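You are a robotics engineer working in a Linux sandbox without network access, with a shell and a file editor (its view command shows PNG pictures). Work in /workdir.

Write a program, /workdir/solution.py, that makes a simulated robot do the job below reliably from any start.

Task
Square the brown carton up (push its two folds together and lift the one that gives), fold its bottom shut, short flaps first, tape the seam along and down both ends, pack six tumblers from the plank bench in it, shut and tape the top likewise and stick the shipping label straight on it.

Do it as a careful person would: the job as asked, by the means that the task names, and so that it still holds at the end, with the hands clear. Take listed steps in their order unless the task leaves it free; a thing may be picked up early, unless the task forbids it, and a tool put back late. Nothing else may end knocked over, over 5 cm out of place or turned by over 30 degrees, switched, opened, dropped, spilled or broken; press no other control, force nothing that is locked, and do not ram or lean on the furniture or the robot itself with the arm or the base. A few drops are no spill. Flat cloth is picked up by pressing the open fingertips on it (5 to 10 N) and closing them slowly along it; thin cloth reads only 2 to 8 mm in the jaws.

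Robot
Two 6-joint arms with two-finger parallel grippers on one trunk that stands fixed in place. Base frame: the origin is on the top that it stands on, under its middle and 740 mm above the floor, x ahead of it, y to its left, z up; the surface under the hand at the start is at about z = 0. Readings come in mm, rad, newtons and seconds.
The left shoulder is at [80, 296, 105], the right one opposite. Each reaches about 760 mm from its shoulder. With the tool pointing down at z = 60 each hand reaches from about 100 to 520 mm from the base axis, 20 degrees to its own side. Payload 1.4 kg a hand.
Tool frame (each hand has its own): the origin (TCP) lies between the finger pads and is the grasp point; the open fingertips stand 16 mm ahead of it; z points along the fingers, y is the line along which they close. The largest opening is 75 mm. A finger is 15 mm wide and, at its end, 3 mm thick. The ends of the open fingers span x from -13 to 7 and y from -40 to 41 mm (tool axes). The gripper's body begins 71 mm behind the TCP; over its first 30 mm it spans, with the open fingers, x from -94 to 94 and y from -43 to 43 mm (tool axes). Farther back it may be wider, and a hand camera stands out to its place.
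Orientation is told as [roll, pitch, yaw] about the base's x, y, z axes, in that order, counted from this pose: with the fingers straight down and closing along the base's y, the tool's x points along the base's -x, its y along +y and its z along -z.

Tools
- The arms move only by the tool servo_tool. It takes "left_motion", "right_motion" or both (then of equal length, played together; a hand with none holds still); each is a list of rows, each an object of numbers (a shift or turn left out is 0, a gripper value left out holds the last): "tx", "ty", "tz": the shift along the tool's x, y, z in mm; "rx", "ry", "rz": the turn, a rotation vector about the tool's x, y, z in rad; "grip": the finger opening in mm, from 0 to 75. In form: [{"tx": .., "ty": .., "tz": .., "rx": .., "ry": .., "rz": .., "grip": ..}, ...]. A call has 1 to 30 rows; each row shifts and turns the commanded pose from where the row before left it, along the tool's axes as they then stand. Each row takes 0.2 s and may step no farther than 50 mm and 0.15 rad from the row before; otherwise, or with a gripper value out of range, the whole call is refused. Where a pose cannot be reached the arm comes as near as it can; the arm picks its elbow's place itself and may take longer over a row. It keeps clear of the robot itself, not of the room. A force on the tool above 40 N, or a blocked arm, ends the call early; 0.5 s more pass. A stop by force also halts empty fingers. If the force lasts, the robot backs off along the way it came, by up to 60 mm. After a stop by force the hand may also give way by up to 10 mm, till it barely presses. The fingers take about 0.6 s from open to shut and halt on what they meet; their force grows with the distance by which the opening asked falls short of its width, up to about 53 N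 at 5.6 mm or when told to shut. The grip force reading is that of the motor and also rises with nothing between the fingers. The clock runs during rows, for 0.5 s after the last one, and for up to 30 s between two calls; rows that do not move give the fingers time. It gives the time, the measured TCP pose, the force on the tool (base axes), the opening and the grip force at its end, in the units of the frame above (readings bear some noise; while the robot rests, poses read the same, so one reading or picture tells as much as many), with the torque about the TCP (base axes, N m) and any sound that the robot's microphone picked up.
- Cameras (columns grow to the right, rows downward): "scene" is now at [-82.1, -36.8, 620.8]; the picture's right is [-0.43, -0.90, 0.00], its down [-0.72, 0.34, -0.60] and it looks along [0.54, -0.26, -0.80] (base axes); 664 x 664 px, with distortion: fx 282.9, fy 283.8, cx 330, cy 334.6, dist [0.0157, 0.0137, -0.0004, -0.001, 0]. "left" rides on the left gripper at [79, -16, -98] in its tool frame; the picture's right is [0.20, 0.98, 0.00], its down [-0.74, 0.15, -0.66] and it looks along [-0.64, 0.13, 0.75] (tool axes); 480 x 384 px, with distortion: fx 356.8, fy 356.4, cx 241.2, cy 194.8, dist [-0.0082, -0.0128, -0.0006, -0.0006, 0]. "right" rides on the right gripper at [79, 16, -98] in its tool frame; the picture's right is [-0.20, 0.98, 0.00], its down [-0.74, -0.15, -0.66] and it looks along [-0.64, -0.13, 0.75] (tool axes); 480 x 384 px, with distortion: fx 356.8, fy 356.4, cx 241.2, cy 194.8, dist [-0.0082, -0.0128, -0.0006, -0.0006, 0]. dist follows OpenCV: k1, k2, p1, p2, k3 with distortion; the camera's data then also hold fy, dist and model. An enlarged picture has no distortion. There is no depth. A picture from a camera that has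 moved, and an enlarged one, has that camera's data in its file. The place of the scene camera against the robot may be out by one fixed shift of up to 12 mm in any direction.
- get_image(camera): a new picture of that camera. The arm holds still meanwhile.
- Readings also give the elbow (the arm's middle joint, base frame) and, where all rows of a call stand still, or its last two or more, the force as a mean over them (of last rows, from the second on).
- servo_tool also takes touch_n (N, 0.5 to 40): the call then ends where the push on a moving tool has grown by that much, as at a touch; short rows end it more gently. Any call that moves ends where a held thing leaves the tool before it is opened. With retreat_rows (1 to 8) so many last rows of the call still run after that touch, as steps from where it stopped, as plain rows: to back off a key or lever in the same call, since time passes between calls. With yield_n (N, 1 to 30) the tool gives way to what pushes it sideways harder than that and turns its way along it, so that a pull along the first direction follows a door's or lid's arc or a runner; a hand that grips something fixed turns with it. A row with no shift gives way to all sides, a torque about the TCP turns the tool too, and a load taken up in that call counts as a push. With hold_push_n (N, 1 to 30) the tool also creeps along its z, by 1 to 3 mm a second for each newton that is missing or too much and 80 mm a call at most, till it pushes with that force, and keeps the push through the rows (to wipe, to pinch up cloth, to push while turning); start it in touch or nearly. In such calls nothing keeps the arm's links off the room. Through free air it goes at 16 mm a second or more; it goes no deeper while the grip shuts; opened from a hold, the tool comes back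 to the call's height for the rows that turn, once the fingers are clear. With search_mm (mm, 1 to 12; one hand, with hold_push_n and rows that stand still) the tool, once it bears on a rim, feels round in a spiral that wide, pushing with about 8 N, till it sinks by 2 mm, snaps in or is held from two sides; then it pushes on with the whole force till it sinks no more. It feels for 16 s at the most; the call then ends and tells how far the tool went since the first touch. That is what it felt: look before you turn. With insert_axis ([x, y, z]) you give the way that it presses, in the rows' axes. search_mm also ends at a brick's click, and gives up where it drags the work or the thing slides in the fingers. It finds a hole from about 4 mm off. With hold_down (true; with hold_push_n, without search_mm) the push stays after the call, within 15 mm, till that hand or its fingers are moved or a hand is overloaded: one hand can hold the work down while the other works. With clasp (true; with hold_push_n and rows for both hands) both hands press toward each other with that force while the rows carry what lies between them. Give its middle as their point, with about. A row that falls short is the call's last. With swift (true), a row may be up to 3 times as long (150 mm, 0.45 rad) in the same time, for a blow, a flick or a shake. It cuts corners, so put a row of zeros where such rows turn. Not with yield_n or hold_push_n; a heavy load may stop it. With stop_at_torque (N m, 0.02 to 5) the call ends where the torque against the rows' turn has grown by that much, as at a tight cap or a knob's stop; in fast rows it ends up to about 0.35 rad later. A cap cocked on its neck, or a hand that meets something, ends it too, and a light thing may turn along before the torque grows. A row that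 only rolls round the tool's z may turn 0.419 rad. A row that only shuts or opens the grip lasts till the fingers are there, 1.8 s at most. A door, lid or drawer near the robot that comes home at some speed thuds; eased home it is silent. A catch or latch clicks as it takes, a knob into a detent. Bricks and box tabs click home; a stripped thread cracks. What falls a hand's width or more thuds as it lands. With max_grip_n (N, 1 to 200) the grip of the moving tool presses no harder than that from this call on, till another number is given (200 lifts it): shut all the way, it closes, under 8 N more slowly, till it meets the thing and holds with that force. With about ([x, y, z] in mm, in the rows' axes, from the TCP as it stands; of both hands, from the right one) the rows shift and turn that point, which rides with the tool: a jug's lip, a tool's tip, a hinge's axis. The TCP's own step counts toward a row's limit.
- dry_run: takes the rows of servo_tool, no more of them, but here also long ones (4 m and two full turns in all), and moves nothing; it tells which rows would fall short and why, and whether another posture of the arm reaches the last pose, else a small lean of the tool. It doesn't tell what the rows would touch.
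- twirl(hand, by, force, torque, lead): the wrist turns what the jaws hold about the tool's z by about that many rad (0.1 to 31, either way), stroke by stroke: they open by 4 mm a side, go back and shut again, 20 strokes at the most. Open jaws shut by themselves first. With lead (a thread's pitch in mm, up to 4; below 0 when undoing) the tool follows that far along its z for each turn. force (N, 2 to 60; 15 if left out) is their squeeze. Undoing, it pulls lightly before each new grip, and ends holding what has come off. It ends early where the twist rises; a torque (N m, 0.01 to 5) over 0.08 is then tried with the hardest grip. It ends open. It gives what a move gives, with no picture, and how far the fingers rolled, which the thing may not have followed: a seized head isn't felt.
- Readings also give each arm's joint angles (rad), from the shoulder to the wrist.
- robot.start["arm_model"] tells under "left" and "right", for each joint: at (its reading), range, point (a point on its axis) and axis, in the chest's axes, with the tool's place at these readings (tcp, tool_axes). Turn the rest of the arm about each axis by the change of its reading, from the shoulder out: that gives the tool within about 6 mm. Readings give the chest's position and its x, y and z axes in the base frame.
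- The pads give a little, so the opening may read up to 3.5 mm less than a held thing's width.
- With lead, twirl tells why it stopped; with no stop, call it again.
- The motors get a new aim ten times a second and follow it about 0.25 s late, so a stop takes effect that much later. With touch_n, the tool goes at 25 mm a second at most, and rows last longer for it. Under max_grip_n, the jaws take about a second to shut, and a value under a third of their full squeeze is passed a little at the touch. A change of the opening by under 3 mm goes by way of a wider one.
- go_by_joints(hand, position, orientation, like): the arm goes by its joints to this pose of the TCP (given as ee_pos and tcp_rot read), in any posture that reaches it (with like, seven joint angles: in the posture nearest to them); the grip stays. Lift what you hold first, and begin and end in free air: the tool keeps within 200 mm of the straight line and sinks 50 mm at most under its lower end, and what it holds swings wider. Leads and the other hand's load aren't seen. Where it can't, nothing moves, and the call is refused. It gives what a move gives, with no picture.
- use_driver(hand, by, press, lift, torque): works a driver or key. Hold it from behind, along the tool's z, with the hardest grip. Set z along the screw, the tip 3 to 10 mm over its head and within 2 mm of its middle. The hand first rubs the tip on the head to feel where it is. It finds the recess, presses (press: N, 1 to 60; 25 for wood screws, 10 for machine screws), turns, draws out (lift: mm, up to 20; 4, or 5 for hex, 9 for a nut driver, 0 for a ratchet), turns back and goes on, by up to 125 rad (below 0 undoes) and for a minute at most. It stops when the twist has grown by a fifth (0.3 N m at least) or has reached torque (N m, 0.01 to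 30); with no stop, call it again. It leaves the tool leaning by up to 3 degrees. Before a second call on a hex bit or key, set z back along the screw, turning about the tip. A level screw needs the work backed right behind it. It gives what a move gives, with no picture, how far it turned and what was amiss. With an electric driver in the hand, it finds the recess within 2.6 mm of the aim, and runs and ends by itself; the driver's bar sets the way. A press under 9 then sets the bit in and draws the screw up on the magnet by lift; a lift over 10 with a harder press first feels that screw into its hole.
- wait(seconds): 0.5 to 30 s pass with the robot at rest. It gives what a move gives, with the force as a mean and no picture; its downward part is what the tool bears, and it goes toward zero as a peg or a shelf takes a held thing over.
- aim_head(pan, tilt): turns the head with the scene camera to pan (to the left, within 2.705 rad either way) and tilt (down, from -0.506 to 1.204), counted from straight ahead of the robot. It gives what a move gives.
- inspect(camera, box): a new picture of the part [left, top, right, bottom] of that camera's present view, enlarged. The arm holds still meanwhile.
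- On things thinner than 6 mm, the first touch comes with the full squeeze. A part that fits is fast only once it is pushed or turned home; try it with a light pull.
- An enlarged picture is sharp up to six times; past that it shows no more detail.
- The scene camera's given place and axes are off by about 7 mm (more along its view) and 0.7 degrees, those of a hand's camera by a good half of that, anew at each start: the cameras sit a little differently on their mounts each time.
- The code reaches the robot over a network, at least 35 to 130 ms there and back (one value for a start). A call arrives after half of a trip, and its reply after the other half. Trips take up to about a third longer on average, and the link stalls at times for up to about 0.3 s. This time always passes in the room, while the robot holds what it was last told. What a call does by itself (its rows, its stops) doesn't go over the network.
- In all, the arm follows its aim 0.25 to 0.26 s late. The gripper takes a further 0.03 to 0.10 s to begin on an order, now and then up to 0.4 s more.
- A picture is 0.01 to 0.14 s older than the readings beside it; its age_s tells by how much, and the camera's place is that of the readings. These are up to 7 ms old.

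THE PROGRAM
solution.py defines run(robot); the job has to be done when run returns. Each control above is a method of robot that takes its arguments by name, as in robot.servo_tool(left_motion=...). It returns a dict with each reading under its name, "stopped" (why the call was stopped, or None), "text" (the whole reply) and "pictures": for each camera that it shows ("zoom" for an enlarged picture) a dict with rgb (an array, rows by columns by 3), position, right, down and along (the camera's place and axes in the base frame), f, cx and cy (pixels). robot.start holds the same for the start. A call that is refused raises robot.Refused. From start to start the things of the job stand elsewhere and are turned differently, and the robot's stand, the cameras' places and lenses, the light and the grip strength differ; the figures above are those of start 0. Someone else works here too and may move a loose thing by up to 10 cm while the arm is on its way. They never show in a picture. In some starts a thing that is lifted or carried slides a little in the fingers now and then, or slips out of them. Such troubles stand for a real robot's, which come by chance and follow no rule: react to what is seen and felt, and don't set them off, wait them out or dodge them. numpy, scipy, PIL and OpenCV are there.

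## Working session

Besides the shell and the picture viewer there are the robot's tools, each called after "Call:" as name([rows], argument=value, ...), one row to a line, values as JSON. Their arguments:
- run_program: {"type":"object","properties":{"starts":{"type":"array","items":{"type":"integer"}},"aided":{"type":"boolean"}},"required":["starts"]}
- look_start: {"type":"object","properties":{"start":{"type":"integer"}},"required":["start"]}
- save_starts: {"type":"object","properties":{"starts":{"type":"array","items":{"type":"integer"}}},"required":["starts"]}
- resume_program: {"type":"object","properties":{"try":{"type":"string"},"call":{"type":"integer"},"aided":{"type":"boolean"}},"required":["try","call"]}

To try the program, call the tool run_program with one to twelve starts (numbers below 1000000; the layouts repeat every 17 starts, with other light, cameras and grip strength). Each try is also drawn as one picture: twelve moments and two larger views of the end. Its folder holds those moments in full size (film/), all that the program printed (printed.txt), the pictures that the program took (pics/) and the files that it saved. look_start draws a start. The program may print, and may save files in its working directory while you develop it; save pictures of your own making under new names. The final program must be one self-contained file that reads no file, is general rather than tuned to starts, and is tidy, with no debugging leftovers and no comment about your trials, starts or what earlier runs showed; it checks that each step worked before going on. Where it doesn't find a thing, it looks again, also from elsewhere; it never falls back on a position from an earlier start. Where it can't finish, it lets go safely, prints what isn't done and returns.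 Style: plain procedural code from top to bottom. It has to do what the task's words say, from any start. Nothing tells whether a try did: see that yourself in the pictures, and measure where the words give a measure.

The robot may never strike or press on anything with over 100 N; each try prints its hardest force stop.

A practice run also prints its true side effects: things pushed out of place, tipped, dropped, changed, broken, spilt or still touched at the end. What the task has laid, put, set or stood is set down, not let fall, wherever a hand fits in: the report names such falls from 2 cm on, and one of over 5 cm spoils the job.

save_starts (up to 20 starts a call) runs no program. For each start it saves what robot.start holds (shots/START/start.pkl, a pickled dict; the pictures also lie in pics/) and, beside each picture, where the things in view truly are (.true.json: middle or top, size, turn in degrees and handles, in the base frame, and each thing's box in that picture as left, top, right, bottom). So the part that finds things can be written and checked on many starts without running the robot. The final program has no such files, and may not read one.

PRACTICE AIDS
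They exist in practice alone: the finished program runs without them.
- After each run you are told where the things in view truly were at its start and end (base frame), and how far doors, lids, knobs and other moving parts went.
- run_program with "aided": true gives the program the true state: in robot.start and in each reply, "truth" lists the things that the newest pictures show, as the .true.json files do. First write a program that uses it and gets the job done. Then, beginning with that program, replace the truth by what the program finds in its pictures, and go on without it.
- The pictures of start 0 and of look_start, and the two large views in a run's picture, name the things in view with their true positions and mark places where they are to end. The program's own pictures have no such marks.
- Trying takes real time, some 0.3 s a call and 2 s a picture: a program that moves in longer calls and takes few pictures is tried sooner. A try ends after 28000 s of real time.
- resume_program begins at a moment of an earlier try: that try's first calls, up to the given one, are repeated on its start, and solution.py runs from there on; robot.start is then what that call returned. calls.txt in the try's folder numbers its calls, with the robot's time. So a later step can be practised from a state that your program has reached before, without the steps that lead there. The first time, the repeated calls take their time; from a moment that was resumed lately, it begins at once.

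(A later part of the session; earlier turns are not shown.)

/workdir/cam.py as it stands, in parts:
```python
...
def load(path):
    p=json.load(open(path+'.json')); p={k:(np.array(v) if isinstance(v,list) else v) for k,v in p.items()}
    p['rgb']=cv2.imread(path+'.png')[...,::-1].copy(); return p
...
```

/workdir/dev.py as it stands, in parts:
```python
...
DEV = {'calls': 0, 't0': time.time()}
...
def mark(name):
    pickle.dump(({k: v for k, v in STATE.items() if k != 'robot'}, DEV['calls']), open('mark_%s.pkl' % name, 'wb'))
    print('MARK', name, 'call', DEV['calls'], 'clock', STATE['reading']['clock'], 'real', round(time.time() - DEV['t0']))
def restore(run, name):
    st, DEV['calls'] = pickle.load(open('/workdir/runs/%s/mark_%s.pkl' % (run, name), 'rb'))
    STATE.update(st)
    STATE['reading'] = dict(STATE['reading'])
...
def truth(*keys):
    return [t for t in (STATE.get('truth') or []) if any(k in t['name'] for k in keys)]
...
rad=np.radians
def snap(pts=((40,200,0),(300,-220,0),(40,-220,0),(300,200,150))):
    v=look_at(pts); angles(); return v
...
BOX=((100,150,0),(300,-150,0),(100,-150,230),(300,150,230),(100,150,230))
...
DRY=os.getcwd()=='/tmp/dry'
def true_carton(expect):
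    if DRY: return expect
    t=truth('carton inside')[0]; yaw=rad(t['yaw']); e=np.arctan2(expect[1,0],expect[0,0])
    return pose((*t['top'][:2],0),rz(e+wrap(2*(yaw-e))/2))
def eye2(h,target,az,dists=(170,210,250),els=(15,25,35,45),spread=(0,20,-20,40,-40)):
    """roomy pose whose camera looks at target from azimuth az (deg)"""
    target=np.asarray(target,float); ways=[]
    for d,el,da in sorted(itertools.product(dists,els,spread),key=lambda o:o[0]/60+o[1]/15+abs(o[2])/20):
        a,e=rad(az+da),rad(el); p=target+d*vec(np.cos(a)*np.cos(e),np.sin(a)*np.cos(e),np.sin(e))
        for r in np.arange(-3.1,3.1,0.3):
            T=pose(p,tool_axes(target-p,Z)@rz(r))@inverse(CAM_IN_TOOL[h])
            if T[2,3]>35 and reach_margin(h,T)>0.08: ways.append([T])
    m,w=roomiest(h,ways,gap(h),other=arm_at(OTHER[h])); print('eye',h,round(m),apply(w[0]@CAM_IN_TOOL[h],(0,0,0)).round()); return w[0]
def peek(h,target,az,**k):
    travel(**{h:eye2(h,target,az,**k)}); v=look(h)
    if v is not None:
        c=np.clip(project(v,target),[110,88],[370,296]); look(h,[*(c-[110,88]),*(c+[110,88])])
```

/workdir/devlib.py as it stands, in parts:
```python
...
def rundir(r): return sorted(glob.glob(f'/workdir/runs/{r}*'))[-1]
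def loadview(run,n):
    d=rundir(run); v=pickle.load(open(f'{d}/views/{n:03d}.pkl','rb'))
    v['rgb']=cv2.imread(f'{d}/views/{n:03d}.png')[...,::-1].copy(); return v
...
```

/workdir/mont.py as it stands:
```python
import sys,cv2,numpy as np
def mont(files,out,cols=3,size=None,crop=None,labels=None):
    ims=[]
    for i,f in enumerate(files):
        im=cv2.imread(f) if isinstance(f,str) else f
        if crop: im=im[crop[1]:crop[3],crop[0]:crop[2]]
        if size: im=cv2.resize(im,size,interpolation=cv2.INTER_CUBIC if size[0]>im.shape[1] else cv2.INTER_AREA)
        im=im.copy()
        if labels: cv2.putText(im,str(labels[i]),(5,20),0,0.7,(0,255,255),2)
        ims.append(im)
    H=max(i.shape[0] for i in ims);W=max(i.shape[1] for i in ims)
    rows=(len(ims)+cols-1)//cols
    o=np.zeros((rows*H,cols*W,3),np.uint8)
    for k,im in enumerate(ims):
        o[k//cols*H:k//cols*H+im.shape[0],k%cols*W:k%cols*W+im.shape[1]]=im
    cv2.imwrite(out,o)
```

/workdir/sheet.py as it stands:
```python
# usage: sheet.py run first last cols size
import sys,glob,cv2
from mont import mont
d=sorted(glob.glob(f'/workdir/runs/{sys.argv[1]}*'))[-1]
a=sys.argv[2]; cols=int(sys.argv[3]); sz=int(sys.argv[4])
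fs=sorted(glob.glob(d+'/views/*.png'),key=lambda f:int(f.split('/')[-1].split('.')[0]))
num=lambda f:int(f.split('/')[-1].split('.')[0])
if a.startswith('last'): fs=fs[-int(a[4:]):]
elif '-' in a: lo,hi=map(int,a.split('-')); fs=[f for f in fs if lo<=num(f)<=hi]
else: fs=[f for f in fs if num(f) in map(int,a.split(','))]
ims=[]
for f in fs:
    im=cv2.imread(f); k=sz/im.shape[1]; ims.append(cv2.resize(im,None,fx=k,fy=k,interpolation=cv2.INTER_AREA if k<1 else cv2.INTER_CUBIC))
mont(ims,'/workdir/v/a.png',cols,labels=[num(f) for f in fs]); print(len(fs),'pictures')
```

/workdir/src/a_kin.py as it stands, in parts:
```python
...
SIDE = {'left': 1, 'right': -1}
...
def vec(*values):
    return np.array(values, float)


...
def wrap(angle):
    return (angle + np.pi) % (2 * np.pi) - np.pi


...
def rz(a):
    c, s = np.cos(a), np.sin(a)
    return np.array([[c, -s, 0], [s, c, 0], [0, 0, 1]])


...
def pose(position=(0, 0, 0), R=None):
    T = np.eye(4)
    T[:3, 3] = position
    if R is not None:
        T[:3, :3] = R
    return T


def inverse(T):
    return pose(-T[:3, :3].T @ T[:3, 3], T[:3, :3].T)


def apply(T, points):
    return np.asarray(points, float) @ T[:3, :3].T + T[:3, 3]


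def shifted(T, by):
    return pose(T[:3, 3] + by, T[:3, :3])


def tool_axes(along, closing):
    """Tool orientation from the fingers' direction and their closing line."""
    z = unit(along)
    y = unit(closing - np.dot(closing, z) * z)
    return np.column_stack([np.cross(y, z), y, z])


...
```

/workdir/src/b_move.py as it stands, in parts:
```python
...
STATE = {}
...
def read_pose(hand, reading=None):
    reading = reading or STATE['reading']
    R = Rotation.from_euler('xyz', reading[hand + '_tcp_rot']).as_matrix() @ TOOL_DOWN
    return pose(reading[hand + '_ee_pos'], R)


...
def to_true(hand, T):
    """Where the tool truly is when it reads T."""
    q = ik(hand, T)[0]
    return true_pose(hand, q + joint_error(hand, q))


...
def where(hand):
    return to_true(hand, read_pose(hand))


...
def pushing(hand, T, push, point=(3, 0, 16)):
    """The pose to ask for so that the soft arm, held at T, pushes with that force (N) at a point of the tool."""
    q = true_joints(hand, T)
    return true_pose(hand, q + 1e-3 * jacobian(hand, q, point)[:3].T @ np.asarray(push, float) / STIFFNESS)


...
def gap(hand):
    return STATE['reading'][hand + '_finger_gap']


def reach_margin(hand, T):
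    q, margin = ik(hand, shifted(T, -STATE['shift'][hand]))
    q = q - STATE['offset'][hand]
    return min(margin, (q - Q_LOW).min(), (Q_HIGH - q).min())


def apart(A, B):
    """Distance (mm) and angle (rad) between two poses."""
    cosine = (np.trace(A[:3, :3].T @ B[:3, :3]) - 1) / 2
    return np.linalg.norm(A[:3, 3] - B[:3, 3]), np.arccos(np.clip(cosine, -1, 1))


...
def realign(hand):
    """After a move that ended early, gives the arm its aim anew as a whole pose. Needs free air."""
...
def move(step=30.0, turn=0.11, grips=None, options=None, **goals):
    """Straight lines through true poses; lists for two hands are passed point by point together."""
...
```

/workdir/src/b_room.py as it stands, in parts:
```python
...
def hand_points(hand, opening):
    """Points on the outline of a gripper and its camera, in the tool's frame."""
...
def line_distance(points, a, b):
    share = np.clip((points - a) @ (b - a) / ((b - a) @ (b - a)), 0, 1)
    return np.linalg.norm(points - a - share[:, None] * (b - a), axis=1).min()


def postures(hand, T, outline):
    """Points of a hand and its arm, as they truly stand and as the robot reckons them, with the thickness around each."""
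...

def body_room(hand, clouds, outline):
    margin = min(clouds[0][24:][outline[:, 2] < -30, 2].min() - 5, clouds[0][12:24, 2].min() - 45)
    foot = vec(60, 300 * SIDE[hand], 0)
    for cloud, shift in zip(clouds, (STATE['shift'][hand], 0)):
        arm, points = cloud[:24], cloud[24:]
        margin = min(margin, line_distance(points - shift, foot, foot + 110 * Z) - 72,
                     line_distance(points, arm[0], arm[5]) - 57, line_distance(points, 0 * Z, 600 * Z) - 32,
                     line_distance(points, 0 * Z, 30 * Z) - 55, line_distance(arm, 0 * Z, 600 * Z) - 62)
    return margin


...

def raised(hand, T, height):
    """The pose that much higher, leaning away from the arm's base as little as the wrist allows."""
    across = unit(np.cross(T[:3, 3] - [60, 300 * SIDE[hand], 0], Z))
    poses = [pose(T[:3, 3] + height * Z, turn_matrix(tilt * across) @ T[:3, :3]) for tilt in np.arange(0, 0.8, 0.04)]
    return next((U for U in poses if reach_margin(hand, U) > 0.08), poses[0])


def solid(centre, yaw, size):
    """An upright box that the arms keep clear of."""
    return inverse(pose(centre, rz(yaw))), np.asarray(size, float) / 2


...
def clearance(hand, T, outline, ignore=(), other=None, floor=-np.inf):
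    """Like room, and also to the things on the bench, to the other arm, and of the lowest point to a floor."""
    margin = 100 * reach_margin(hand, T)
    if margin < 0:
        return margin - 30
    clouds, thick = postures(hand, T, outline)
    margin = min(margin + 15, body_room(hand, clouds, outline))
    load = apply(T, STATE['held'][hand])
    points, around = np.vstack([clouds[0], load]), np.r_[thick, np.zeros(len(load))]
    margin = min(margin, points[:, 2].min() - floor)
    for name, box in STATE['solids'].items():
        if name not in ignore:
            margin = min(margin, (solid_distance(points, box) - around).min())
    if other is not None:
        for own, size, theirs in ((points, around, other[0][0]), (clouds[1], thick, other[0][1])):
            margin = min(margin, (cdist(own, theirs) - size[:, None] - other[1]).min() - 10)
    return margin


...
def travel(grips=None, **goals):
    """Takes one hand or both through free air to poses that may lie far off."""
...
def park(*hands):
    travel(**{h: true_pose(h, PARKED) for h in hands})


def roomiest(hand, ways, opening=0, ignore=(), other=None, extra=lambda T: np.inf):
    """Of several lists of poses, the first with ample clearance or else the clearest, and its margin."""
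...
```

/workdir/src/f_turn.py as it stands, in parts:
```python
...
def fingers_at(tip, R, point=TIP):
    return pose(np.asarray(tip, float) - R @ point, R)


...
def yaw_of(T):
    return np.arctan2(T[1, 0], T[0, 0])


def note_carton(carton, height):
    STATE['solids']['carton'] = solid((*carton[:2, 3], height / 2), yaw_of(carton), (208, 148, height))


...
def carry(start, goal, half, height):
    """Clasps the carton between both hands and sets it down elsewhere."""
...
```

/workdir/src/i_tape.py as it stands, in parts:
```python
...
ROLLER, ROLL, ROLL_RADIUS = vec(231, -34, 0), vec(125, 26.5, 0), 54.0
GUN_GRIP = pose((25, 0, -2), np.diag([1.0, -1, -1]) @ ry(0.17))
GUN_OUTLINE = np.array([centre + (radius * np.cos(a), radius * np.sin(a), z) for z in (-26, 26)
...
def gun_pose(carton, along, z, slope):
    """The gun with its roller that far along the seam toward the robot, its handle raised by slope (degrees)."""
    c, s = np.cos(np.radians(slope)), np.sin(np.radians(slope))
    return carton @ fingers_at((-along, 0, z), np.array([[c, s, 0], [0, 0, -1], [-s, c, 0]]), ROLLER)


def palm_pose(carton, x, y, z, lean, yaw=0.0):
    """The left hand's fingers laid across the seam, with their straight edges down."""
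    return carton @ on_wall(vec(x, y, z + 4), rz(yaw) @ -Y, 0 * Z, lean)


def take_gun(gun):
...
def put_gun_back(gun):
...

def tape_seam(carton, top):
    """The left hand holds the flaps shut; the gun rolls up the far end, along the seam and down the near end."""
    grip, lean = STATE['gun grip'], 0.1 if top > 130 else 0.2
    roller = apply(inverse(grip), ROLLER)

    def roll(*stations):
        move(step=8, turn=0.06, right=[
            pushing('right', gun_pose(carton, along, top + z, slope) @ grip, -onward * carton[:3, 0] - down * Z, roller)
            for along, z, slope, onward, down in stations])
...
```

Call:
resume_program(try="046_start2", call=471, aided=true)

```text
start 2: the program ran to its end; ended at 922 s after 30 calls; force stops 0; side effects: carton back top is still touched; tape gun is still touched; picture: runs/048_start2/film.png
truly, at the start (base frame, mm): tumbler middle [269.0, 6.0, 29.0], turned -106.0 degrees; brown carton inside top [144.0, -153.0, 74.0], turned -86.0 degrees; tumbler middle [337.0, 95.0, 29.0], turned -98.0 degrees; tumbler middle [184.0, 84.0, 29.0], turned -82.0 degrees; tumbler middle [309.0, 208.0, 29.0], turned -109.0 degrees; tumbler middle [212.0, 179.0, 29.0], turned -66.0 degrees; tumbler middle [186.0, 9.0, 29.0], turned -96.0 degrees; shipping label middle [384.0, -43.0, 75.0], turned -92.0 degrees; brown carton back top flap middle [275.0, -283.0, 11.0], turned to 0.0 degrees (shut 90.0, open 0.0); carton leaflet middle [591.0, -367.0, 133.0], turned -81.0 degrees; brown carton back wall middle [194.0, -289.0, 11.0], turned to 178.0 degrees (shut 90.0, open 0.0); brown carton front top flap middle [264.0, -143.0, 2.0], turned to 0.0 degrees (shut 90.0, open 0.0); brown carton left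 top flap middle [258.0, -114.0, 8.0], turned to 0.0 degrees (shut 90.0, open 0.0); label feeder middle [417.0, -45.0, 38.0], turned -92.0 degrees; red tape gun middle [173.0, -487.0, 29.0], turned 15.0 degrees; brown carton left wall middle [181.0, -120.0, 8.0], turned to 2.0 degrees (shut 90.0, open 0.0)
truly, at the end (base frame, mm): brown carton middle [168.0, 31.0, 48.0], turned 10.0 degrees; tumbler middle [403.0, 362.0, 29.0], turned -66.0 degrees; shipping label middle [384.0, -43.0, 75.0], turned -92.0 degrees; brown carton back top flap middle [188.0, -74.0, 95.0], turned to 90.0 degrees (shut 90.0, open 0.0); brown carton left top flap middle [116.0, -51.0, 91.0], turned to 89.7 degrees (shut 90.0, open 0.0); brown carton front top flap middle [175.0, -3.0, 95.0], turned to 89.2 degrees (shut 90.0, open 0.0); brown carton back wall middle [195.0, -110.0, 50.0], turned to 90.2 degrees (shut 90.0, open 0.0); red tape gun middle [269.0, -25.0, 249.0], turned 170.0 degrees; brown carton right top flap middle [247.0, -27.0, 91.0], turned to 89.7 degrees (shut 90.0, open 0.0); brown carton left wall middle [82.0, -58.0, 49.0], turned to 89.8 degrees (shut 90.0, open 0.0); brown carton right wall middle [282.0, -21.0, 49.0], turned to 89.8 degrees (shut 90.0, open 0.0); label feeder middle [417.0, -45.0, 38.0], turned -92.0 degrees
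truly, parts that move: brown carton back top flap turns from 90 (shut) to 0 (open) degrees: 0 at the start, 0 to 90 on the way, 90 at the end; brown carton back wall turns from 90 (shut) to 0 (open) degrees: 178 at the start, 90.2 to 178 on the way, 90.2 at the end; brown carton front top flap turns from 90 (shut) to 0 (open) degrees: 0 at the start, 0 to 89.2 on the way, 89.2 at the end; brown carton left top flap turns from 90 (shut) to 0 (open) degrees: 0 at the start, 0 to 89.7 on the way, 89.7 at the end; brown carton left wall turns from 90 (shut) to 0 (open) degrees: 2 at the start, 2 to 89.8 on the way, 89.8 at the end; brown carton right top flap turns from 90 (shut) to 0 (open) degrees: 87 at the start, 87 to 89.7 on the way, 89.7 at the end; brown carton back bottom flap turns from 90 (shut) to 0 (open) degrees: 88.9 at the start, 88.7 to 88.9 on the way, 88.7 at the end; brown carton front bottom flap turns from 90 (shut) to 0 (open) degrees: 88.3 at the start, 88.3 to 88.7 on the way, 88.7 at the end
MARK above call 475 clock 898.3 real 46
(-132, 20, 88, 0, 0) [131.5  -2.1  16.4] slope 89.3 None
(-132, 0, 88, 0, 0) [131.1  -2.7  -2.4] slope 89.4 None
(-132, -15, 88, 0, 0) [131.1  -3.3 -16.8] slope 89.2 None
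(-132, -30, 88, 0, 0) [130.7  -3.5 -33. ] slope 89.4 None
(-132, -42, 88, 0, 0) [132.6  -0.4 -34.2] slope 88.1 None
(-132, -52, 88, 0, 0) [134.8   4.8 -34.7] slope 86.9 None
MARK beside call 481 clock 904.6 real 56
(-124, -52, 88, 0, 0) [134.6   5.5 -35.2] slope 85.7 None
(-116, -52, 88, 0, 0) [134.5   5.5 -35.5] slope 84.3 None
(-116, -52, 88, 1, 0) [132.7   5.7 -35.6] slope 84.5 None
(-116, -52, 88, 2, 0) [110.6   1.1 -50.1] slope 89.1 None
(-116, -52, 88, 4, 0) [107.8  -3.5 -52.9] slope 89.8 rip
(-116, -46, 88, 4, -1) [107.4  -3.4 -46.3] slope 89.8 None
(-116, -40, 88, 4, -1) [107.6  -3.7 -41.1] slope 89.8 None
(-116, -34, 88, 4, -1) [107.5  -3.2 -33.6] slope 89.9 None
(-116, -28, 88, 4, -1) [107.2  -2.7 -30.8] slope 90.0 snap, rip
(-116, -22, 88, 4, -1) [107.1  -1.9 -23.7] slope 90.0 None
(-116, -16, 88, 4, -1) [107.3  -2.  -17.7] slope 90.0 None
(-116, -10, 88, 4, -1) [106.7  -1.9 -11.5] slope 90.0 None
(-116, -2, 88, 3.5, -1.5) [106.2  -0.9  -0.5] slope 90.1 None
(-116, 6, 88, 3, -2) [101.   0.  10.] slope 90.5 None
   C=([168,32,48.0],11,89) Fb=88.6 Ft=83.6 K=90.2 Kb=88.7 Kt=90.0 L=89.8 Lt=89.7 R=89.8 Rb=89.6 Rt=89.7
(-108, 14, 88, 2, -1) [97.6 -0.3 15.6] slope 90.3 None
(-92, 14, 88, 1, 0) [85.5 -0.5 18.1] slope 89.8 None
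(-80, 12, 88, 1, 3) [63.1 -1.  12.1] slope 91.8 snap, rip
(-45, 12, 88, 1, 4) [29.5 -1.6 12.5] slope 91.3 rip
   C=([168,31,48.0],10,89) Fb=88.7 Ft=89.2 K=90.2 Kb=88.7 Kt=90.0 L=89.8 Lt=89.7 R=89.8 Rb=89.6 Rt=89.7
MARK end call 501 clock 921.4 real 89
```

```bash
cd /workdir; cat > e.py <<'EOF'
def experiment():
    restore('048_start2','end'); C=STATE['C']
    STATE['solids']['feeder']=solid((417,-45,37),rad(-2),(118,120,75))
    move(left=to_true('left',read_pose('left'))); move(left=raised('left',shifted(where('left'),40*Y),60),grips={'left':75})
    snap(BOX)
    peek('left',apply(C,(104,0,65)),70,dists=(170,200),els=(20,30,40))
    peek('left',apply(C,(104,0,85)),50,dists=(170,200),els=(35,45))
EOF
./b | tail -5
```

```text
   call 502 left room -8 (row 1/4)
eye left 17 [285. 153. 165.]
eye left 20 [407.  51. 226.]
MARK end call 508 clock 935.5999999999999 real 4
```

Call:
resume_program(try="048_start2", call=501, aided=true)

```text
start 2: the program ran to its end; ended at 938 s after 9 calls; force stops 0; side effects: carton left is still touched; tape gun is still touched; picture: runs/049_start2/film.png
truly, at the start (base frame, mm): tumbler middle [269.0, 6.0, 29.0], turned -106.0 degrees; brown carton inside top [144.0, -153.0, 74.0], turned -86.0 degrees; tumbler middle [337.0, 95.0, 29.0], turned -98.0 degrees; tumbler middle [184.0, 84.0, 29.0], turned -82.0 degrees; tumbler middle [309.0, 208.0, 29.0], turned -109.0 degrees; tumbler middle [212.0, 179.0, 29.0], turned -66.0 degrees; tumbler middle [186.0, 9.0, 29.0], turned -96.0 degrees; shipping label middle [384.0, -43.0, 75.0], turned -92.0 degrees; brown carton back top flap middle [275.0, -283.0, 11.0], turned to 0.0 degrees (shut 90.0, open 0.0); carton leaflet middle [591.0, -367.0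, 133.0], turned -81.0 degrees; brown carton back wall middle [194.0, -289.0, 11.0], turned to 178.0 degrees (shut 90.0, open 0.0); brown carton front top flap middle [264.0, -143.0, 2.0], turned to 0.0 degrees (shut 90.0, open 0.0); brown carton left top flap middle [258.0, -114.0, 8.0], turned to 0.0 degrees (shut 90.0, open 0.0); label feeder middle [417.0, -45.0, 38.0], turned -92.0 degrees; red tape gun middle [173.0, -487.0, 29.0], turned 15.0 degrees; brown carton left wall middle [181.0, -120.0, 8.0], turned to 2.0 degrees (shut 90.0, open 0.0)
truly, at the end (base frame, mm): brown carton middle [154.0, 2.0, 47.0], turned -6.0 degrees; tumbler middle [403.0, 362.0, 29.0], turned -66.0 degrees; tumbler middle [213.0, -38.0, 37.0], turned -101.0 degrees; shipping label middle [384.0, -43.0, 75.0], turned -92.0 degrees; red tape gun middle [307.0, -35.0, 230.0], turned -38.0 degrees; label feeder middle [417.0, -45.0, 38.0], turned -92.0 degrees; brown carton right wall middle [248.0, -81.0, 49.0], turned to 89.8 degrees (shut 90.0, open 0.0); brown carton right top flap middle [212.0, -76.0, 91.0], turned to 89.7 degrees (shut 90.0, open 0.0); brown carton front top flap middle [150.0, -33.0, 94.0], turned to 89.7 degrees (shut 90.0, open 0.0); brown carton right bottom flap middle [212.0, -78.0, 7.0], turned to 89.6 degrees (shut 90.0, open 0.0); brown carton back top flap middle [143.0, -105.0, 96.0], turned to 89.8 degrees (shut 90.0, open 0.0); brown carton back bottom flap middle [143.0, -107.0, 3.0], turned to 88.7 degrees (shut 90.0, open 0.0); brown carton back wall middle [139.0, -141.0, 51.0], turned to 90.2 degrees (shut 90.0, open 0.0); brown carton left top flap middle [81.0, -61.0, 91.0], turned to 89.7 degrees (shut 90.0, open 0.0); brown carton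 left wall middle [45.0, -59.0, 49.0], turned to 89.8 degrees (shut 90.0, open 0.0); carton leaflet middle [591.0, -367.0, 133.0], turned -81.0 degrees
truly, parts that move: brown carton back top flap turns from 90 (shut) to 0 (open) degrees: 0 at the start, 0 to 90.1 on the way, 89.8 at the end; brown carton back wall turns from 90 (shut) to 0 (open) degrees: 178 at the start, 90.2 to 178 on the way, 90.2 at the end; brown carton front top flap turns from 90 (shut) to 0 (open) degrees: 0 at the start, 0 to 89.8 on the way, 89.7 at the end; brown carton left top flap turns from 90 (shut) to 0 (open) degrees: 0 at the start, 0 to 89.7 on the way, 89.7 at the end; brown carton left wall turns from 90 (shut) to 0 (open) degrees: 2 at the start, 2 to 89.8 on the way, 89.8 at the end; brown carton right top flap turns from 90 (shut) to 0 (open) degrees: 87 at the start, 87 to 89.7 on the way, 89.7 at the end; brown carton back bottom flap turns from 90 (shut) to 0 (open) degrees: 88.9 at the start, 88.7 to 88.9 on the way, 88.7 at the end; brown carton front bottom flap turns from 90 (shut) to 0 (open) degrees: 88.3 at the start, 88.3 to 88.7 on the way, 88.7 at the end
   C=([169,31,49.0],11,90) Fb=88.7 Ft=89.8 K=90.2 Kb=88.7 Kt=90.0 L=89.8 Lt=89.7 R=89.8 Rb=89.6 Rt=89.7
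eye left 17 [285. 153. 165.]
eye left 20 [407.  51. 226.]
MARK end call 510 clock 937.4 real 95
```

```bash
cd /workdir; python3 sheet.py 049 last5 2 700
```

```text
5 pictures
```

View /workdir/v/a.png

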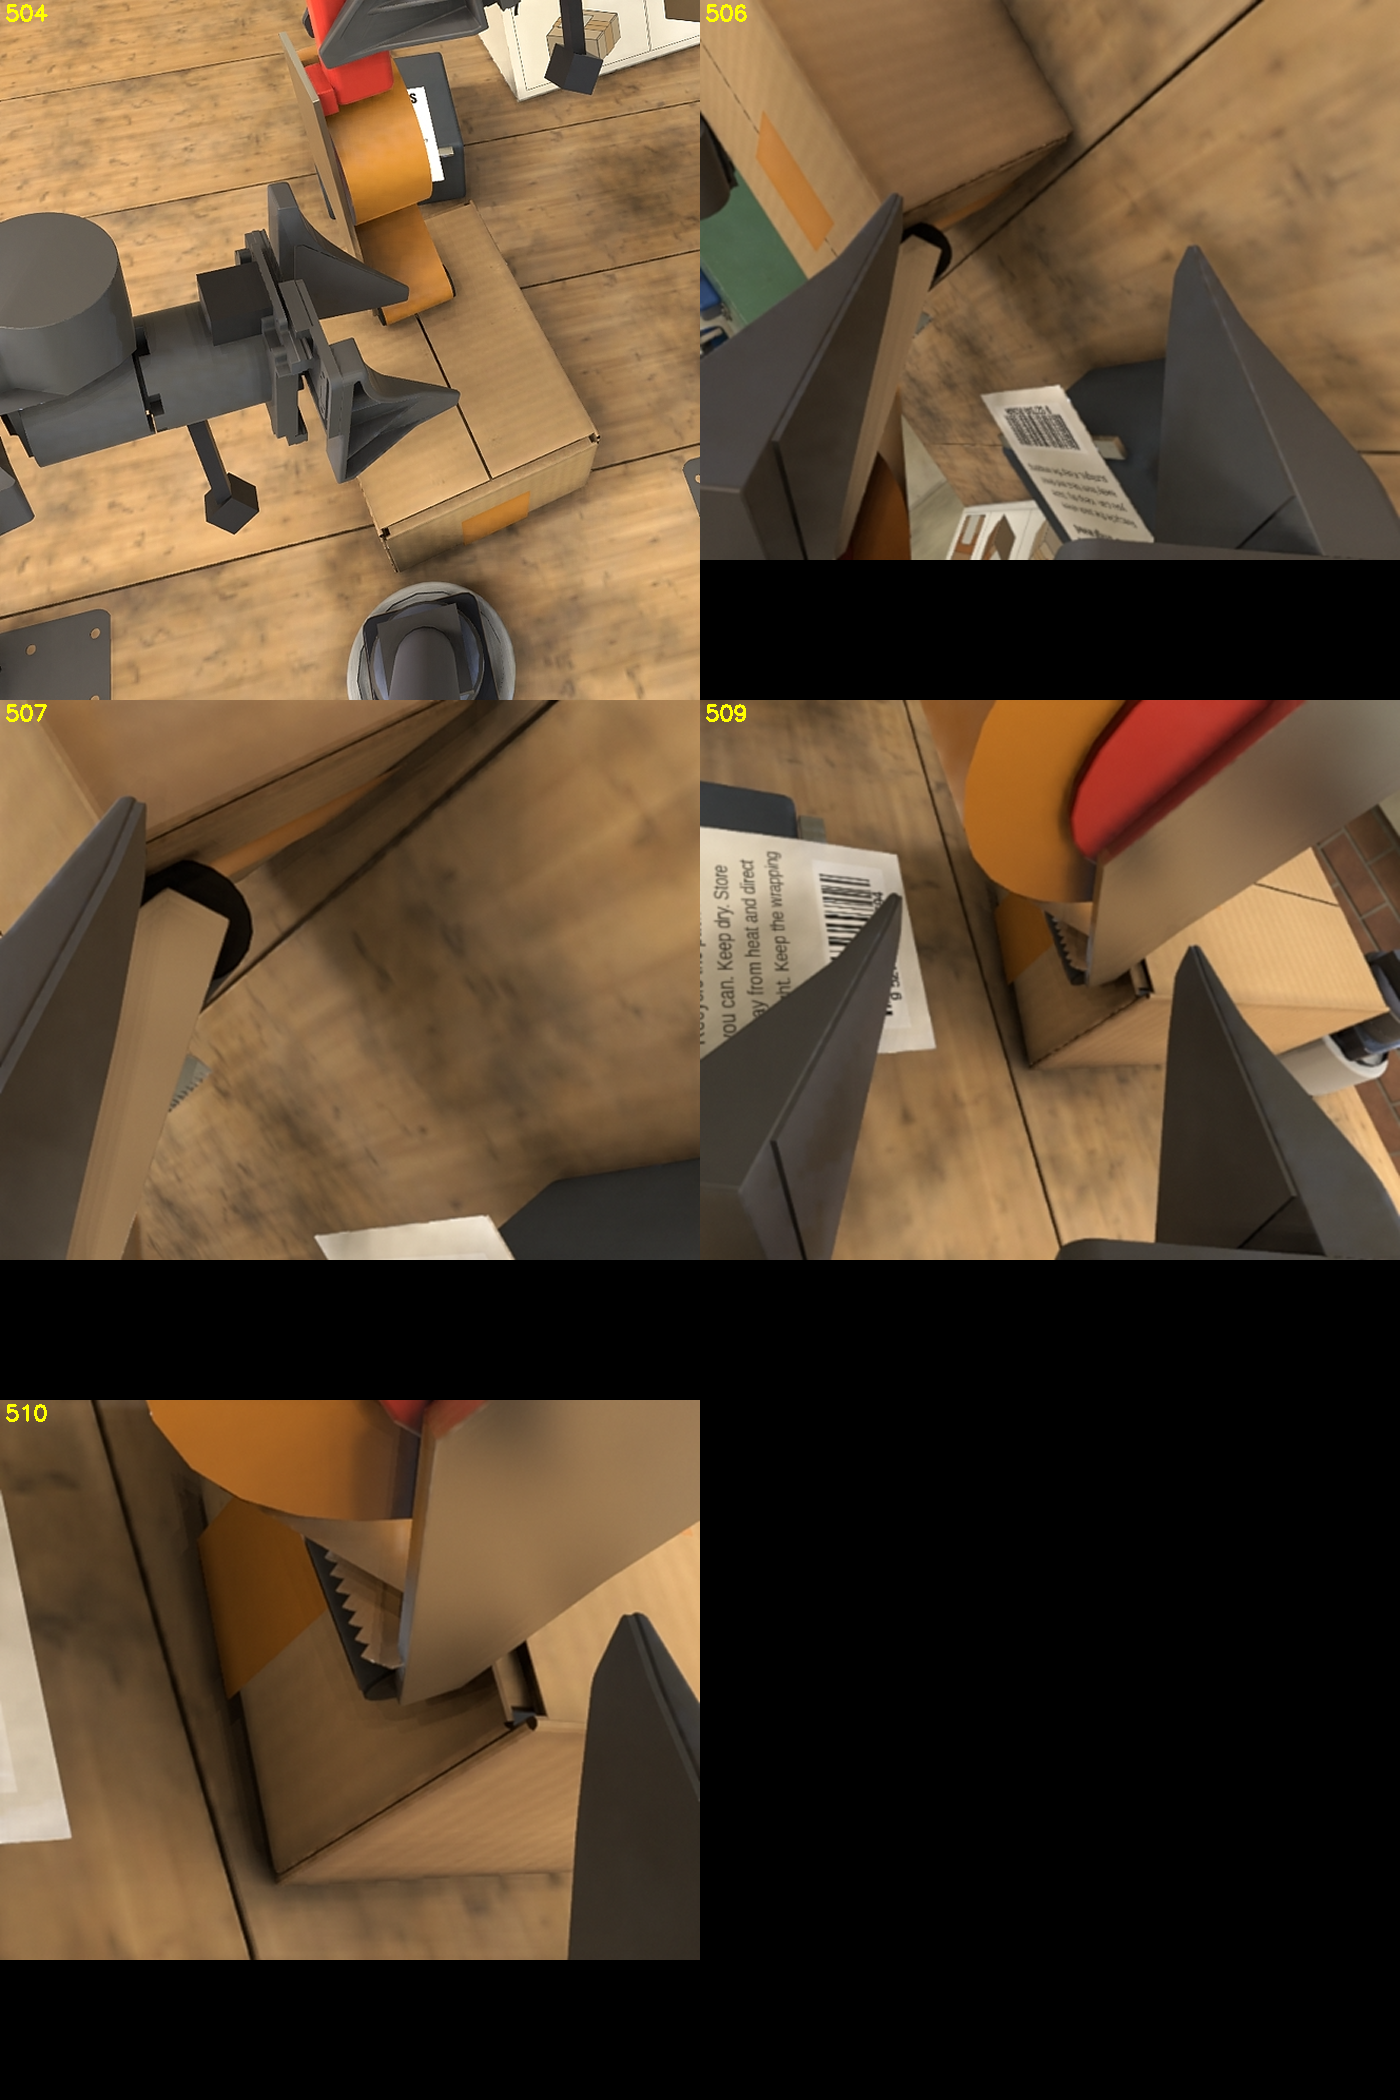

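```bash
cd /workdir
cat > t.py <<'EOF'
from devlib import *
st,_=pickle.load(open(rundir('046')+'/mark_end.pkl','rb')); STATE.update(st)
C=STATE['C']
def terms(hand,T,g):
    outline=hand_points(hand,g); clouds,_=postures(hand,T,outline)
    foot=vec(60,300*SIDE[hand],0); cloud=clouds[1]; arm,points=cloud[:24],cloud[24:]
    return np.round([100*reach_margin(hand,T),line_distance(points,foot,foot+110*Z)-72,line_distance(points,arm[0],arm[5])-57,line_distance(points,0*Z,600*Z)-32,line_distance(points,0*Z,30*Z)-55,line_distance(arm,0*Z,600*Z)-62])
def palm(x,y,z,push,lean,yaw=0,top=97): return pushing('left',palm_pose(C,x,y,top+z,lean,yaw),-push*Z,(7,0,16+min(y,0)))
for f in (0,4,8,10,12,13,16): print(f,terms('left',palm(0,55,0,f,0.5),50),terms('left',palm(-30,-30,0,f,0.2),50))
for top in (97,164):
  for yaw in (0,-0.3,-0.6):
    for lean in (0.5,0.65): print(top,yaw,lean,terms('left',palm(0,55,0,16,lean,yaw,top),50),terms('left',palm(30,55,0,16,lean,yaw,top),50))
for top in (97,164):
  for az in (-90,-70,-110):
   for up in (1,-1):
    a=rad(az); R=tool_axes(vec(np.sin(.5)*np.cos(a),np.sin(.5)*np.sin(a),-np.cos(.5)),up*Z); T=C@fingers_at((0,55,top),R)
    P=pushing('left',T,-16*Z)
    print(top,az,up,terms('left',T,0),terms('left',P,0),np.round(apart(T,P),2),apply(inverse(C)@T,hand_points('left',0))[:,1].min().round())
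EOF
python3 t.py
```

```text
0 [ 38.  71.  66.  61. 105. 118.] [ 26. 122. 120.  36.  36.  73.]
4 [ 36.  54.  50.  61.  83. 116.] [ 24. 113. 110.  32.  39.  70.]
8 [ 34.  37.  33.  61.  67. 115.] [ 22. 104. 101.  29.  33.  68.]
10 [ 33.  28.  25.  61.  62. 114.] [21. 99. 96. 28. 24. 67.]
12 [ 32.  18.  17.  62.  59. 114.] [20. 94. 91. 29. 17. 67.]
13 [ 31.  14.  14.  62.  59. 114.] [19. 92. 88. 30. 15. 67.]
16 [ 29.  -0.   3.  63.  59. 114.] [18. 80. 81. 29. 12. 66.]
97 0 0.5 [ 29.  -0.   3.  63.  59. 114.] [ 32.   7.   9.  90.  82. 148.]
97 0 0.65 [ 46.   8.   7.  59.  60. 102.] [ 48.  15.  13.  88.  85. 138.]
97 -0.3 0.5 [ 37.  24.  24.  75.  62. 157.] [ 42.  40.  41. 103.  91. 186.]
97 -0.3 0.65 [ 52.  31.  27.  66.  66. 142.] [ 57.  47.  42.  96.  94. 171.]
97 -0.6 0.5 [ 55.  71.  70.  90.  79. 183.] [ 64.  96.  94. 119. 111. 202.]
97 -0.6 0.65 [ 67.  75.  71.  77.  79. 166.] [ 72.  99.  95. 107. 110. 189.]
164 0 0.5 [ 56.  10.   6.  62.  76. 111.] [ 58.  17.  13.  92.  99. 147.]
164 0 0.65 [ 68.  26.  26.  61.  84. 101.] [ 69.  32.  31.  91. 107. 138.]
164 -0.3 0.5 [ 63.  33.  29.  76.  89. 157.] [ 68.  51.  48. 106. 116. 186.]
164 -0.3 0.65 [ 64.  47.  45.  68.  95. 141.] [ 62.  65.  63.  99. 121. 171.]
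164 -0.6 0.5 [ 64.  82.  78.  92. 110. 183.] [ 56. 106. 103. 123. 139. 202.]
164 -0.6 0.65 [ 51.  93.  90.  79. 113. 166.] [ 45. 115. 112. 111. 141. 189.]
97 -90 1 [ 57. 163. 151.  15.  94.  32.] [ 60. 115. 113.  14.  62.  32.] [82.66  0.32] 53.0
97 -90 -1 [ 78. 164. 159.  19. 123. 146.] [ 63. 122. 120.  29.  96. 146.] [74.72  0.29] 53.0
97 -70 1 [ 76. 150. 147.  -8.  89.  -2.] [ 63. 119. 117.  -0.  48.  -2.] [67.62  0.27] 26.0
97 -70 -1 [ 35. 154. 147.   2. 121. 113.] [ 39. 108. 105.  -1.  87. 113.] [87.04  0.33] 52.0
97 -110 1 [ 11. 139. 138.  26. 107.  76.] [15. 94. 93. 37. 74. 76.] [88.6   0.34] 52.0
97 -110 -1 [ 70. 171. 160.  57. 122. 162.] [ 62. 145. 139.  61. 106. 162.] [59.02  0.24] 26.0
164 -90 1 [ 52. 192. 174.  15. 153.  32.] [ 34. 143. 141.  13. 100.  31.] [76.56  0.32] 53.0
164 -90 -1 [ 51. 193. 180.  19. 165. 146.] [ 36. 151. 145.  26. 124. 146.] [69.28  0.29] 53.0
164 -70 1 [ 49. 184. 162.  -7. 148.  -2.] [ 37. 153. 135.  -4.  96.  -2.] [62.84  0.27] 26.0
164 -70 -1 [ 35. 184. 172.   2. 165. 113.] [ 32. 137. 135.  -2. 113. 113.] [80.58  0.33] 52.0
164 -110 1 [ 11. 171. 164.  26. 159.  76.] [ 15. 126. 123.  33. 107.  76.] [81.92  0.34] 52.0
164 -110 -1 [ 44. 201. 170.  57. 163. 162.] [ 35. 172. 152.  60. 135. 163.] [55.22  0.23] 26.0
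```

```bash
cd /workdir; python3 - <<'EOF'
p='src/b_room.py'; s=open(p).read()
old=s[s.index("def body_room("):s.index("def raised(")]
new='''def body_room(hand, clouds):
    margin, foot = np.inf, vec(60, 300 * SIDE[hand], 0)
    for cloud, shift in zip(clouds, (STATE['shift'][hand], 0)):
        arm, points = cloud[:24], cloud[24:]
        margin = min(margin, line_distance(points - shift, foot, foot + 110 * Z) - 80,
                     line_distance(points, arm[0], arm[5]) - 62, line_distance(points, 0 * Z, 600 * Z) - 32,
                     line_distance(points, 0 * Z, 30 * Z) - 55, line_distance(arm, 0 * Z, 600 * Z) - 62)
    return margin


def bench_room(cloud, outline):
    return min(cloud[24:][outline[:, 2] < -30, 2].min() - 5, cloud[12:24, 2].min() - 45)


def room(hand, T, outline):
    """The least of a pose's margins, in mm: to the bench, to the robot's own body and (scaled) to the joints' limits."""
    margin = 100 * reach_margin(hand, T)
    if margin < 0:
        return margin
    clouds = postures(hand, T, outline)[0]
    return min(margin, body_room(hand, clouds), bench_room(clouds[0], outline))


def pushing_room(hand, T, push, opening=0):
    """The margin to the robot's own body and to the joints' limits of the aim for a push."""
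    T = pushing(hand, T, push)
    return min(100 * reach_margin(hand, T) + 15, body_room(hand, postures(hand, T, hand_points(hand, opening))[0][1:] * 2))


'''
s=s.replace(old,new).replace("min(margin + 15, body_room(hand, clouds, outline))","min(margin + 15, body_room(hand, clouds), bench_room(clouds[0], outline))")
open(p,'w').write(s)
p='src/i_tape.py'; s=open(p).read()
s=s[:s.index("def tape_seam(")]+'''def palm_spots(carton, top):
    """Where the left hand presses: across both long flaps at first, then beside the seam. With their margin."""
    def choose(spots, opening):
        return roomiest('left', ([palm_pose(carton, x, y, top, lean, yaw)] for x, y, lean, yaw in spots), opening, ['carton'],
                        extra=lambda T: pushing_room('left', T, -PALM_PUSH * Z, opening))

    across = choose([(-30, -31, 0.1 if top > 130 else 0.2, yaw) for yaw in (0, -0.15, 0.15)], 50)
    beside = choose([(10, 55, lean, yaw) for yaw in (-0.5, -0.7, -0.3) for lean in (0.5, 0.65)], 10)
    return min(across[0], beside[0]), across[1][0], beside[1][0]


def tape_seam(carton, top):
    """The left hand holds the flaps shut; the gun rolls up the far end, along the seam and down the near end.
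    Tells whether it laid one unbroken strip and cut it off."""
    grip, forward = STATE['gun grip'], carton[:3, 0]
    roller = apply(inverse(grip), ROLLER)
    _, across, beside = palm_spots(carton, top)

    def roll(*stations):
        move(step=8, turn=0.06, right=[
            pushing('right', gun_pose(carton, along, top + z, slope) @ grip, -onward * forward - down * Z, roller)
            for along, z, slope, onward, down in stations])
        print(stations[-1], apply(inverse(carton) @ where('right'), roller).round() - top * Z, gap('right'), STATE['reading'].get('heard'))  # DEV
        return str(STATE['reading'].get('heard'))

    def press(T, down, ahead=0, z=0):
        return pushing('left', shifted(T, z * Z), ahead * forward - down * Z, (7, 0, -15 if T is across else 16))

    travel({'left': 50}, left=shifted(across, 75 * Z))
    move(step=10, left=[press(across, 2, z=30), press(across, 5), press(across, PALM_PUSH), press(across, PALM_PUSH, 2)])
    note_carton(carton, top)
    travel(right=gun_pose(carton, -128, top + 40, 88) @ grip)
    heard = roll((-128, -53, 88, 0, 0), (-116, -53, 88, 0, 0), (-116, -53, 88, 6, 0))
    heard += roll((-116, -4, 88, 6, -1), (-116, 8, 88, 3, -2), (-108, 18, 88, 1, -1))
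    move(left=press(across, PALM_PUSH))
    heard += roll((-96, 18, 88, 0, 0))
    heard += roll((-95, 12, 88, 0, 3), (-92, 12, 88, 0.5, 6))
    heard += roll((-45, 12, 88, 1, 6))
    snap(BOX)  # DEV
    heard += roll((-45, 12, 88, 0, 6))
    move(step=12, left=[press(across, 2), press(across, 0, z=20)])
    move(step=12, grips={'left': 10}, left=[press(beside, 0, z=25), press(beside, 4), press(beside, PALM_PUSH)])
    heard += roll((0, 12, 65, 1, 6), (40, 12, 50, 1, 6), (95, 12, 35, 1, 6))
    heard += roll((102, 12, 30, 1, 4.5), (112, 12, 30, 1, 1), (126, 8, 30, 0, 0), (126, -11, 30, 0, 0))
    move(left=press(beside, PALM_PUSH, -2))
    heard += roll((116, -11, 30, -3, 0), (116, -12, 30, -6.5, 0.5))
    heard += roll((116, -53, 30, -6.5, 1))
    snap(BOX)  # DEV
    cut = any('snap' in roll((116, -53, slope, -4, 0)) for slope in (42, 52, 62))
    roll((135, -53, 50, 0, 0), (145, 30, 55, 0, 0))
    move(step=15, left=[press(beside, 2), press(beside, 0, z=60)])
    return cut and 'rip' in heard and 'snap' not in heard
'''
s=s.replace("GUN_GRIP = ","PALM_PUSH = 15.0\nGUN_GRIP = ",1)
open(p,'w').write(s)
p='dev.py'; s=open(p).read()
s=s[:s.index("def true_carton(")]+'''def true_carton(expect):
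    if DRY: return expect
    e=yaw_of(expect); best=None
    for t in truth('brown carton'):
        if t['name']=='brown carton' or t['name'].endswith('back wall'):
            if t['name']=='brown carton': yaw=e+wrap(2*(rad(t['yaw'])-e))/2; best=(t.get('centre') or t['middle'],yaw)
    p,yaw=best; n=rz(yaw)@Y
    c=min((vec(*p[:2],0)+s*72*n for s in (1,-1)),key=lambda c:np.linalg.norm(c-expect[:3,3]))
    print('true carton',c,np.degrees(yaw)); return pose(c,rz(yaw))
'''+s[s.index("def eye2("):]
open(p,'w').write(s)
EOF
cat > e.py <<'EOF'
def experiment():
    restore('045_start2','end')
    C=pose((182.7,-39.7,0),rz(rad(11))); note_carton(C,143)
    STATE['solids']['feeder']=solid((405,-45,37),rad(-2),(142,120,75))
    G=pose((168,-42,0),rz(rad(10)))
    carry(C,G,74,45); park('left','right'); snap(BOX); C=STATE['C']=true_carton(G); note_carton(C,143)
    gun=pose((87,-527,29),rz(rad(15)))
    take_gun(gun); mark('ready')
    print(tape_seam(C,97)); mark('taped')
    park('left'); put_gun_back(gun); park('right'); snap(BOX); C=STATE['C']=true_carton(C); note_carton(C,97); mark('done')
    peek('right',apply(C,(-104,0,50)),-110); park('right')
    peek('left',apply(C,(104,0,50)),55,dists=(170,200),els=(25,35,45)); park('left')
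EOF
./b; grep -o "'name': 'brown carton',[^}]*" <(python3 -c "
from devlib import *
print(loadview('046',510)['truth'])")
```

```text
   call 466 left room 6 (row 2/4)
   call 468 left room 3 (row 2/4)
   tight way left 6 [8, 59]
MARK ready call 475 clock 893.5 real 1
   call 477 left room -23 (row 23/23)
(-116, -53, 88, 6, 0) [  2.   2. -34.] 22 None
(-108, 18, 88, 1, -1) [100.   9.  35.] 22 None
   call 482 left room -23 (row 1/1)
(-96, 18, 88, 0, 0) [108.   8.  33.] 22 None
(-92, 12, 88, 0.5, 6) [83. -4.  4.] 22 None
(-45, 12, 88, 1, 6) [25. -5.  4.] 22 None
(-45, 12, 88, 0, 6) [46. -4.  5.] 22 None
   call 488 left room -20 (row 1/14)
(95, 12, 35, 1, 6) [-129.   12.   -6.] 22 None
(126, -11, 30, 0, 0) [-119.   -3.    0.] 22 None
(116, -12, 30, -6.5, 0.5) [-58. -35.  37.] 22 None
(116, -53, 30, -6.5, 1) [-58. -35.  -7.] 22 None
(116, -53, 42, -4, 0) [-65. -23. -23.] 22 None
(116, -53, 52, -4, 0) [-62. -21. -31.] 22 None
(116, -53, 62, -4, 0) [-67. -14. -36.] 22 None
(145, 30, 55, 0, 0) [-143.    3.   40.] 22 None
False
MARK taped call 501 clock 964.5000000000001 real 3
MARK done call 513 clock 996.6000000000003 real 6
eye right 25 [ -90. -245.  115.]
eye left 22 [374. 125. 135.]
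MARK end call 521 clock 1023.0000000000002 real 10
'name': 'brown carton', 'centre': [176.0, 32.0, 47.0], 'size': [200.0, 91.0, 4.0], 'yaw': 13.0, 'tilt': 89, 'foot_top_z': [2.0, 93.0]
```

Call:
resume_program(try="045_start2", call=464, aided=true)

```text
start 2: the program ran to its end; ended at 1032 s after 58 calls; force stops 0; side effects: none; picture: runs/050_start2/film.png
truly, at the start (base frame, mm): tumbler middle [269.0, 6.0, 29.0], turned -106.0 degrees; brown carton inside top [144.0, -153.0, 74.0], turned -86.0 degrees; tumbler middle [337.0, 95.0, 29.0], turned -98.0 degrees; tumbler middle [184.0, 84.0, 29.0], turned -82.0 degrees; tumbler middle [309.0, 208.0, 29.0], turned -109.0 degrees; tumbler middle [212.0, 179.0, 29.0], turned -66.0 degrees; tumbler middle [186.0, 9.0, 29.0], turned -96.0 degrees; shipping label middle [384.0, -43.0, 75.0], turned -92.0 degrees; brown carton back top flap middle [275.0, -283.0, 11.0], turned to 0.0 degrees (shut 90.0, open 0.0); carton leaflet middle [591.0, -367.0, 133.0], turned -81.0 degrees; brown carton back wall middle [194.0, -289.0, 11.0], turned to 178.0 degrees (shut 90.0, open 0.0); brown carton front top flap middle [264.0, -143.0, 2.0], turned to 0.0 degrees (shut 90.0, open 0.0); brown carton left top flap middle [258.0, -114.0, 8.0], turned to 0.0 degrees (shut 90.0, open 0.0); label feeder middle [417.0, -45.0, 38.0], turned -92.0 degrees; red tape gun middle [173.0, -487.0, 29.0], turned 15.0 degrees; brown carton left wall middle [181.0, -120.0, 8.0], turned to 2.0 degrees (shut 90.0, open 0.0)
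truly, at the end (base frame, mm): brown carton middle [184.0, 105.0, 47.0], turned -14.0 degrees; tumbler middle [403.0, 362.0, 29.0], turned -66.0 degrees; tumbler middle [95.0, 24.0, 38.0], turned 147.0 degrees; tumbler middle [175.0, 72.0, 33.0], turned -67.0 degrees; tumbler middle [249.0, 52.0, 37.0], turned -97.0 degrees; shipping label middle [384.0, -43.0, 75.0], turned -92.0 degrees; brown carton front top flap middle [178.0, 79.0, 116.0], turned to 51.3 degrees (shut 90.0, open 0.0); brown carton right top flap middle [231.0, 20.0, 93.0], turned to 86.7 degrees (shut 90.0, open 0.0); brown carton back top flap middle [156.0, -10.0, 122.0], turned to 42.4 degrees (shut 90.0, open 0.0)
truly, parts that move: brown carton back top flap turns from 90 (shut) to 0 (open) degrees: 0 at the start, 0 to 90.3 on the way, 42.4 at the end; brown carton back wall turns from 90 (shut) to 0 (open) degrees: 178 at the start, 90.2 to 178 on the way, 90.2 at the end; brown carton front top flap turns from 90 (shut) to 0 (open) degrees: 0 at the start, 0 to 90.3 on the way, 51.3 at the end; brown carton left top flap turns from 90 (shut) to 0 (open) degrees: 0 at the start, 0 to 90 on the way, 86.9 at the end; brown carton left wall turns from 90 (shut) to 0 (open) degrees: 2 at the start, 2 to 89.8 on the way, 89.8 at the end; brown carton right top flap turns from 90 (shut) to 0 (open) degrees: 87 at the start, 86.7 to 90 on the way, 86.7 at the end; brown carton front bottom flap turns from 90 (shut) to 0 (open) degrees: 88.3 at the start, 88.3 to 88.8 on the way, 88.8 at the end; brown carton back bottom flap turns from 90 (shut) to 0 (open) degrees: 88.9 at the start, 88.7 to 88.9 on the way, 88.8 at the end
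   tight way left 6 [8, 59]
   C=([160,30,47.0],11,88) Ft=50.7 Kt=52.0 Rt=87.0
true carton [173.74 -40.68   0.  ] 11.000000000000002
      short [-7.  1. -3.]      short [-0. -0.  0.]MARK ready call 476 clock 894.4 real 30
(-116, -53, 88, 6, 0) [104.  -2. -56.] 22.0 rip
(-108, 18, 88, 1, -1) [95. -3. 17.] 22.0 rip, snap, rip
(-96, 18, 88, 0, 0) [96. -2. 16.] 22.0 None
(-92, 12, 88, 0.5, 6) [108. -10.  -2.] 22.0 None
(-45, 12, 88, 1, 6) [ 98. -10.   6.] 22.0 None
   C=([160,31,48.0],10,89) Fb=88.7 Ft=85.0 K=90.2 Kb=88.7 Kt=90.3 L=89.8 Lt=90.0 R=89.8 Rb=89.6 Rt=90.0
(-45, 12, 88, 0, 6) [ 99. -10.   6.] 22.0 None
(95, 12, 35, 1, 6) [-133.   10.  -19.] 22.0 None
(126, -11, 30, 0, 0) [-126.    1.  -13.] 22.0 None
(116, -12, 30, -6.5, 0.5) [-66. -26.  18.] 22.0 None
(116, -53, 30, -6.5, 1) [-64. -27. -23.] 22.0 None
   C=([184,105,47.0],-14,89) Fb=88.8 Ft=90.3 K=90.2 Kb=88.8 Kt=53.2 Lb=89.6 Lt=90.0 R=89.8 Rb=89.6 Rt=90.0
(116, -53, 42, -4, 0) [-72. -18. -40.] 22.0 None
(116, -53, 52, -4, 0) [-68. -22. -45.] 22.0 None
(116, -53, 62, -4, 0) [-70. -23. -53.] 22.0 None
(145, 30, 55, 0, 0) [-146.    1.   26.] 22.0 None
False
MARK taped call 502 clock 966.2 real 164
      short [-3.  1. -2.]      short [-2. -0. -0.]   C=([184,105,47.0],-14,89) Ft=51.3 Kt=42.4 Rt=86.7
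true carton [166.58  35.14   0.  ] -13.999999999999996
MARK done call 514 clock 1000.4 real 204
eye right 17 [  66. -144.  193.]
eye left 24 [404.  47. 191.]
MARK end call 522 clock 1031.7 real 241
```

```bash
cd /workdir; python3 sheet.py 050 last9 3 530
```

```text
8 pictures
```

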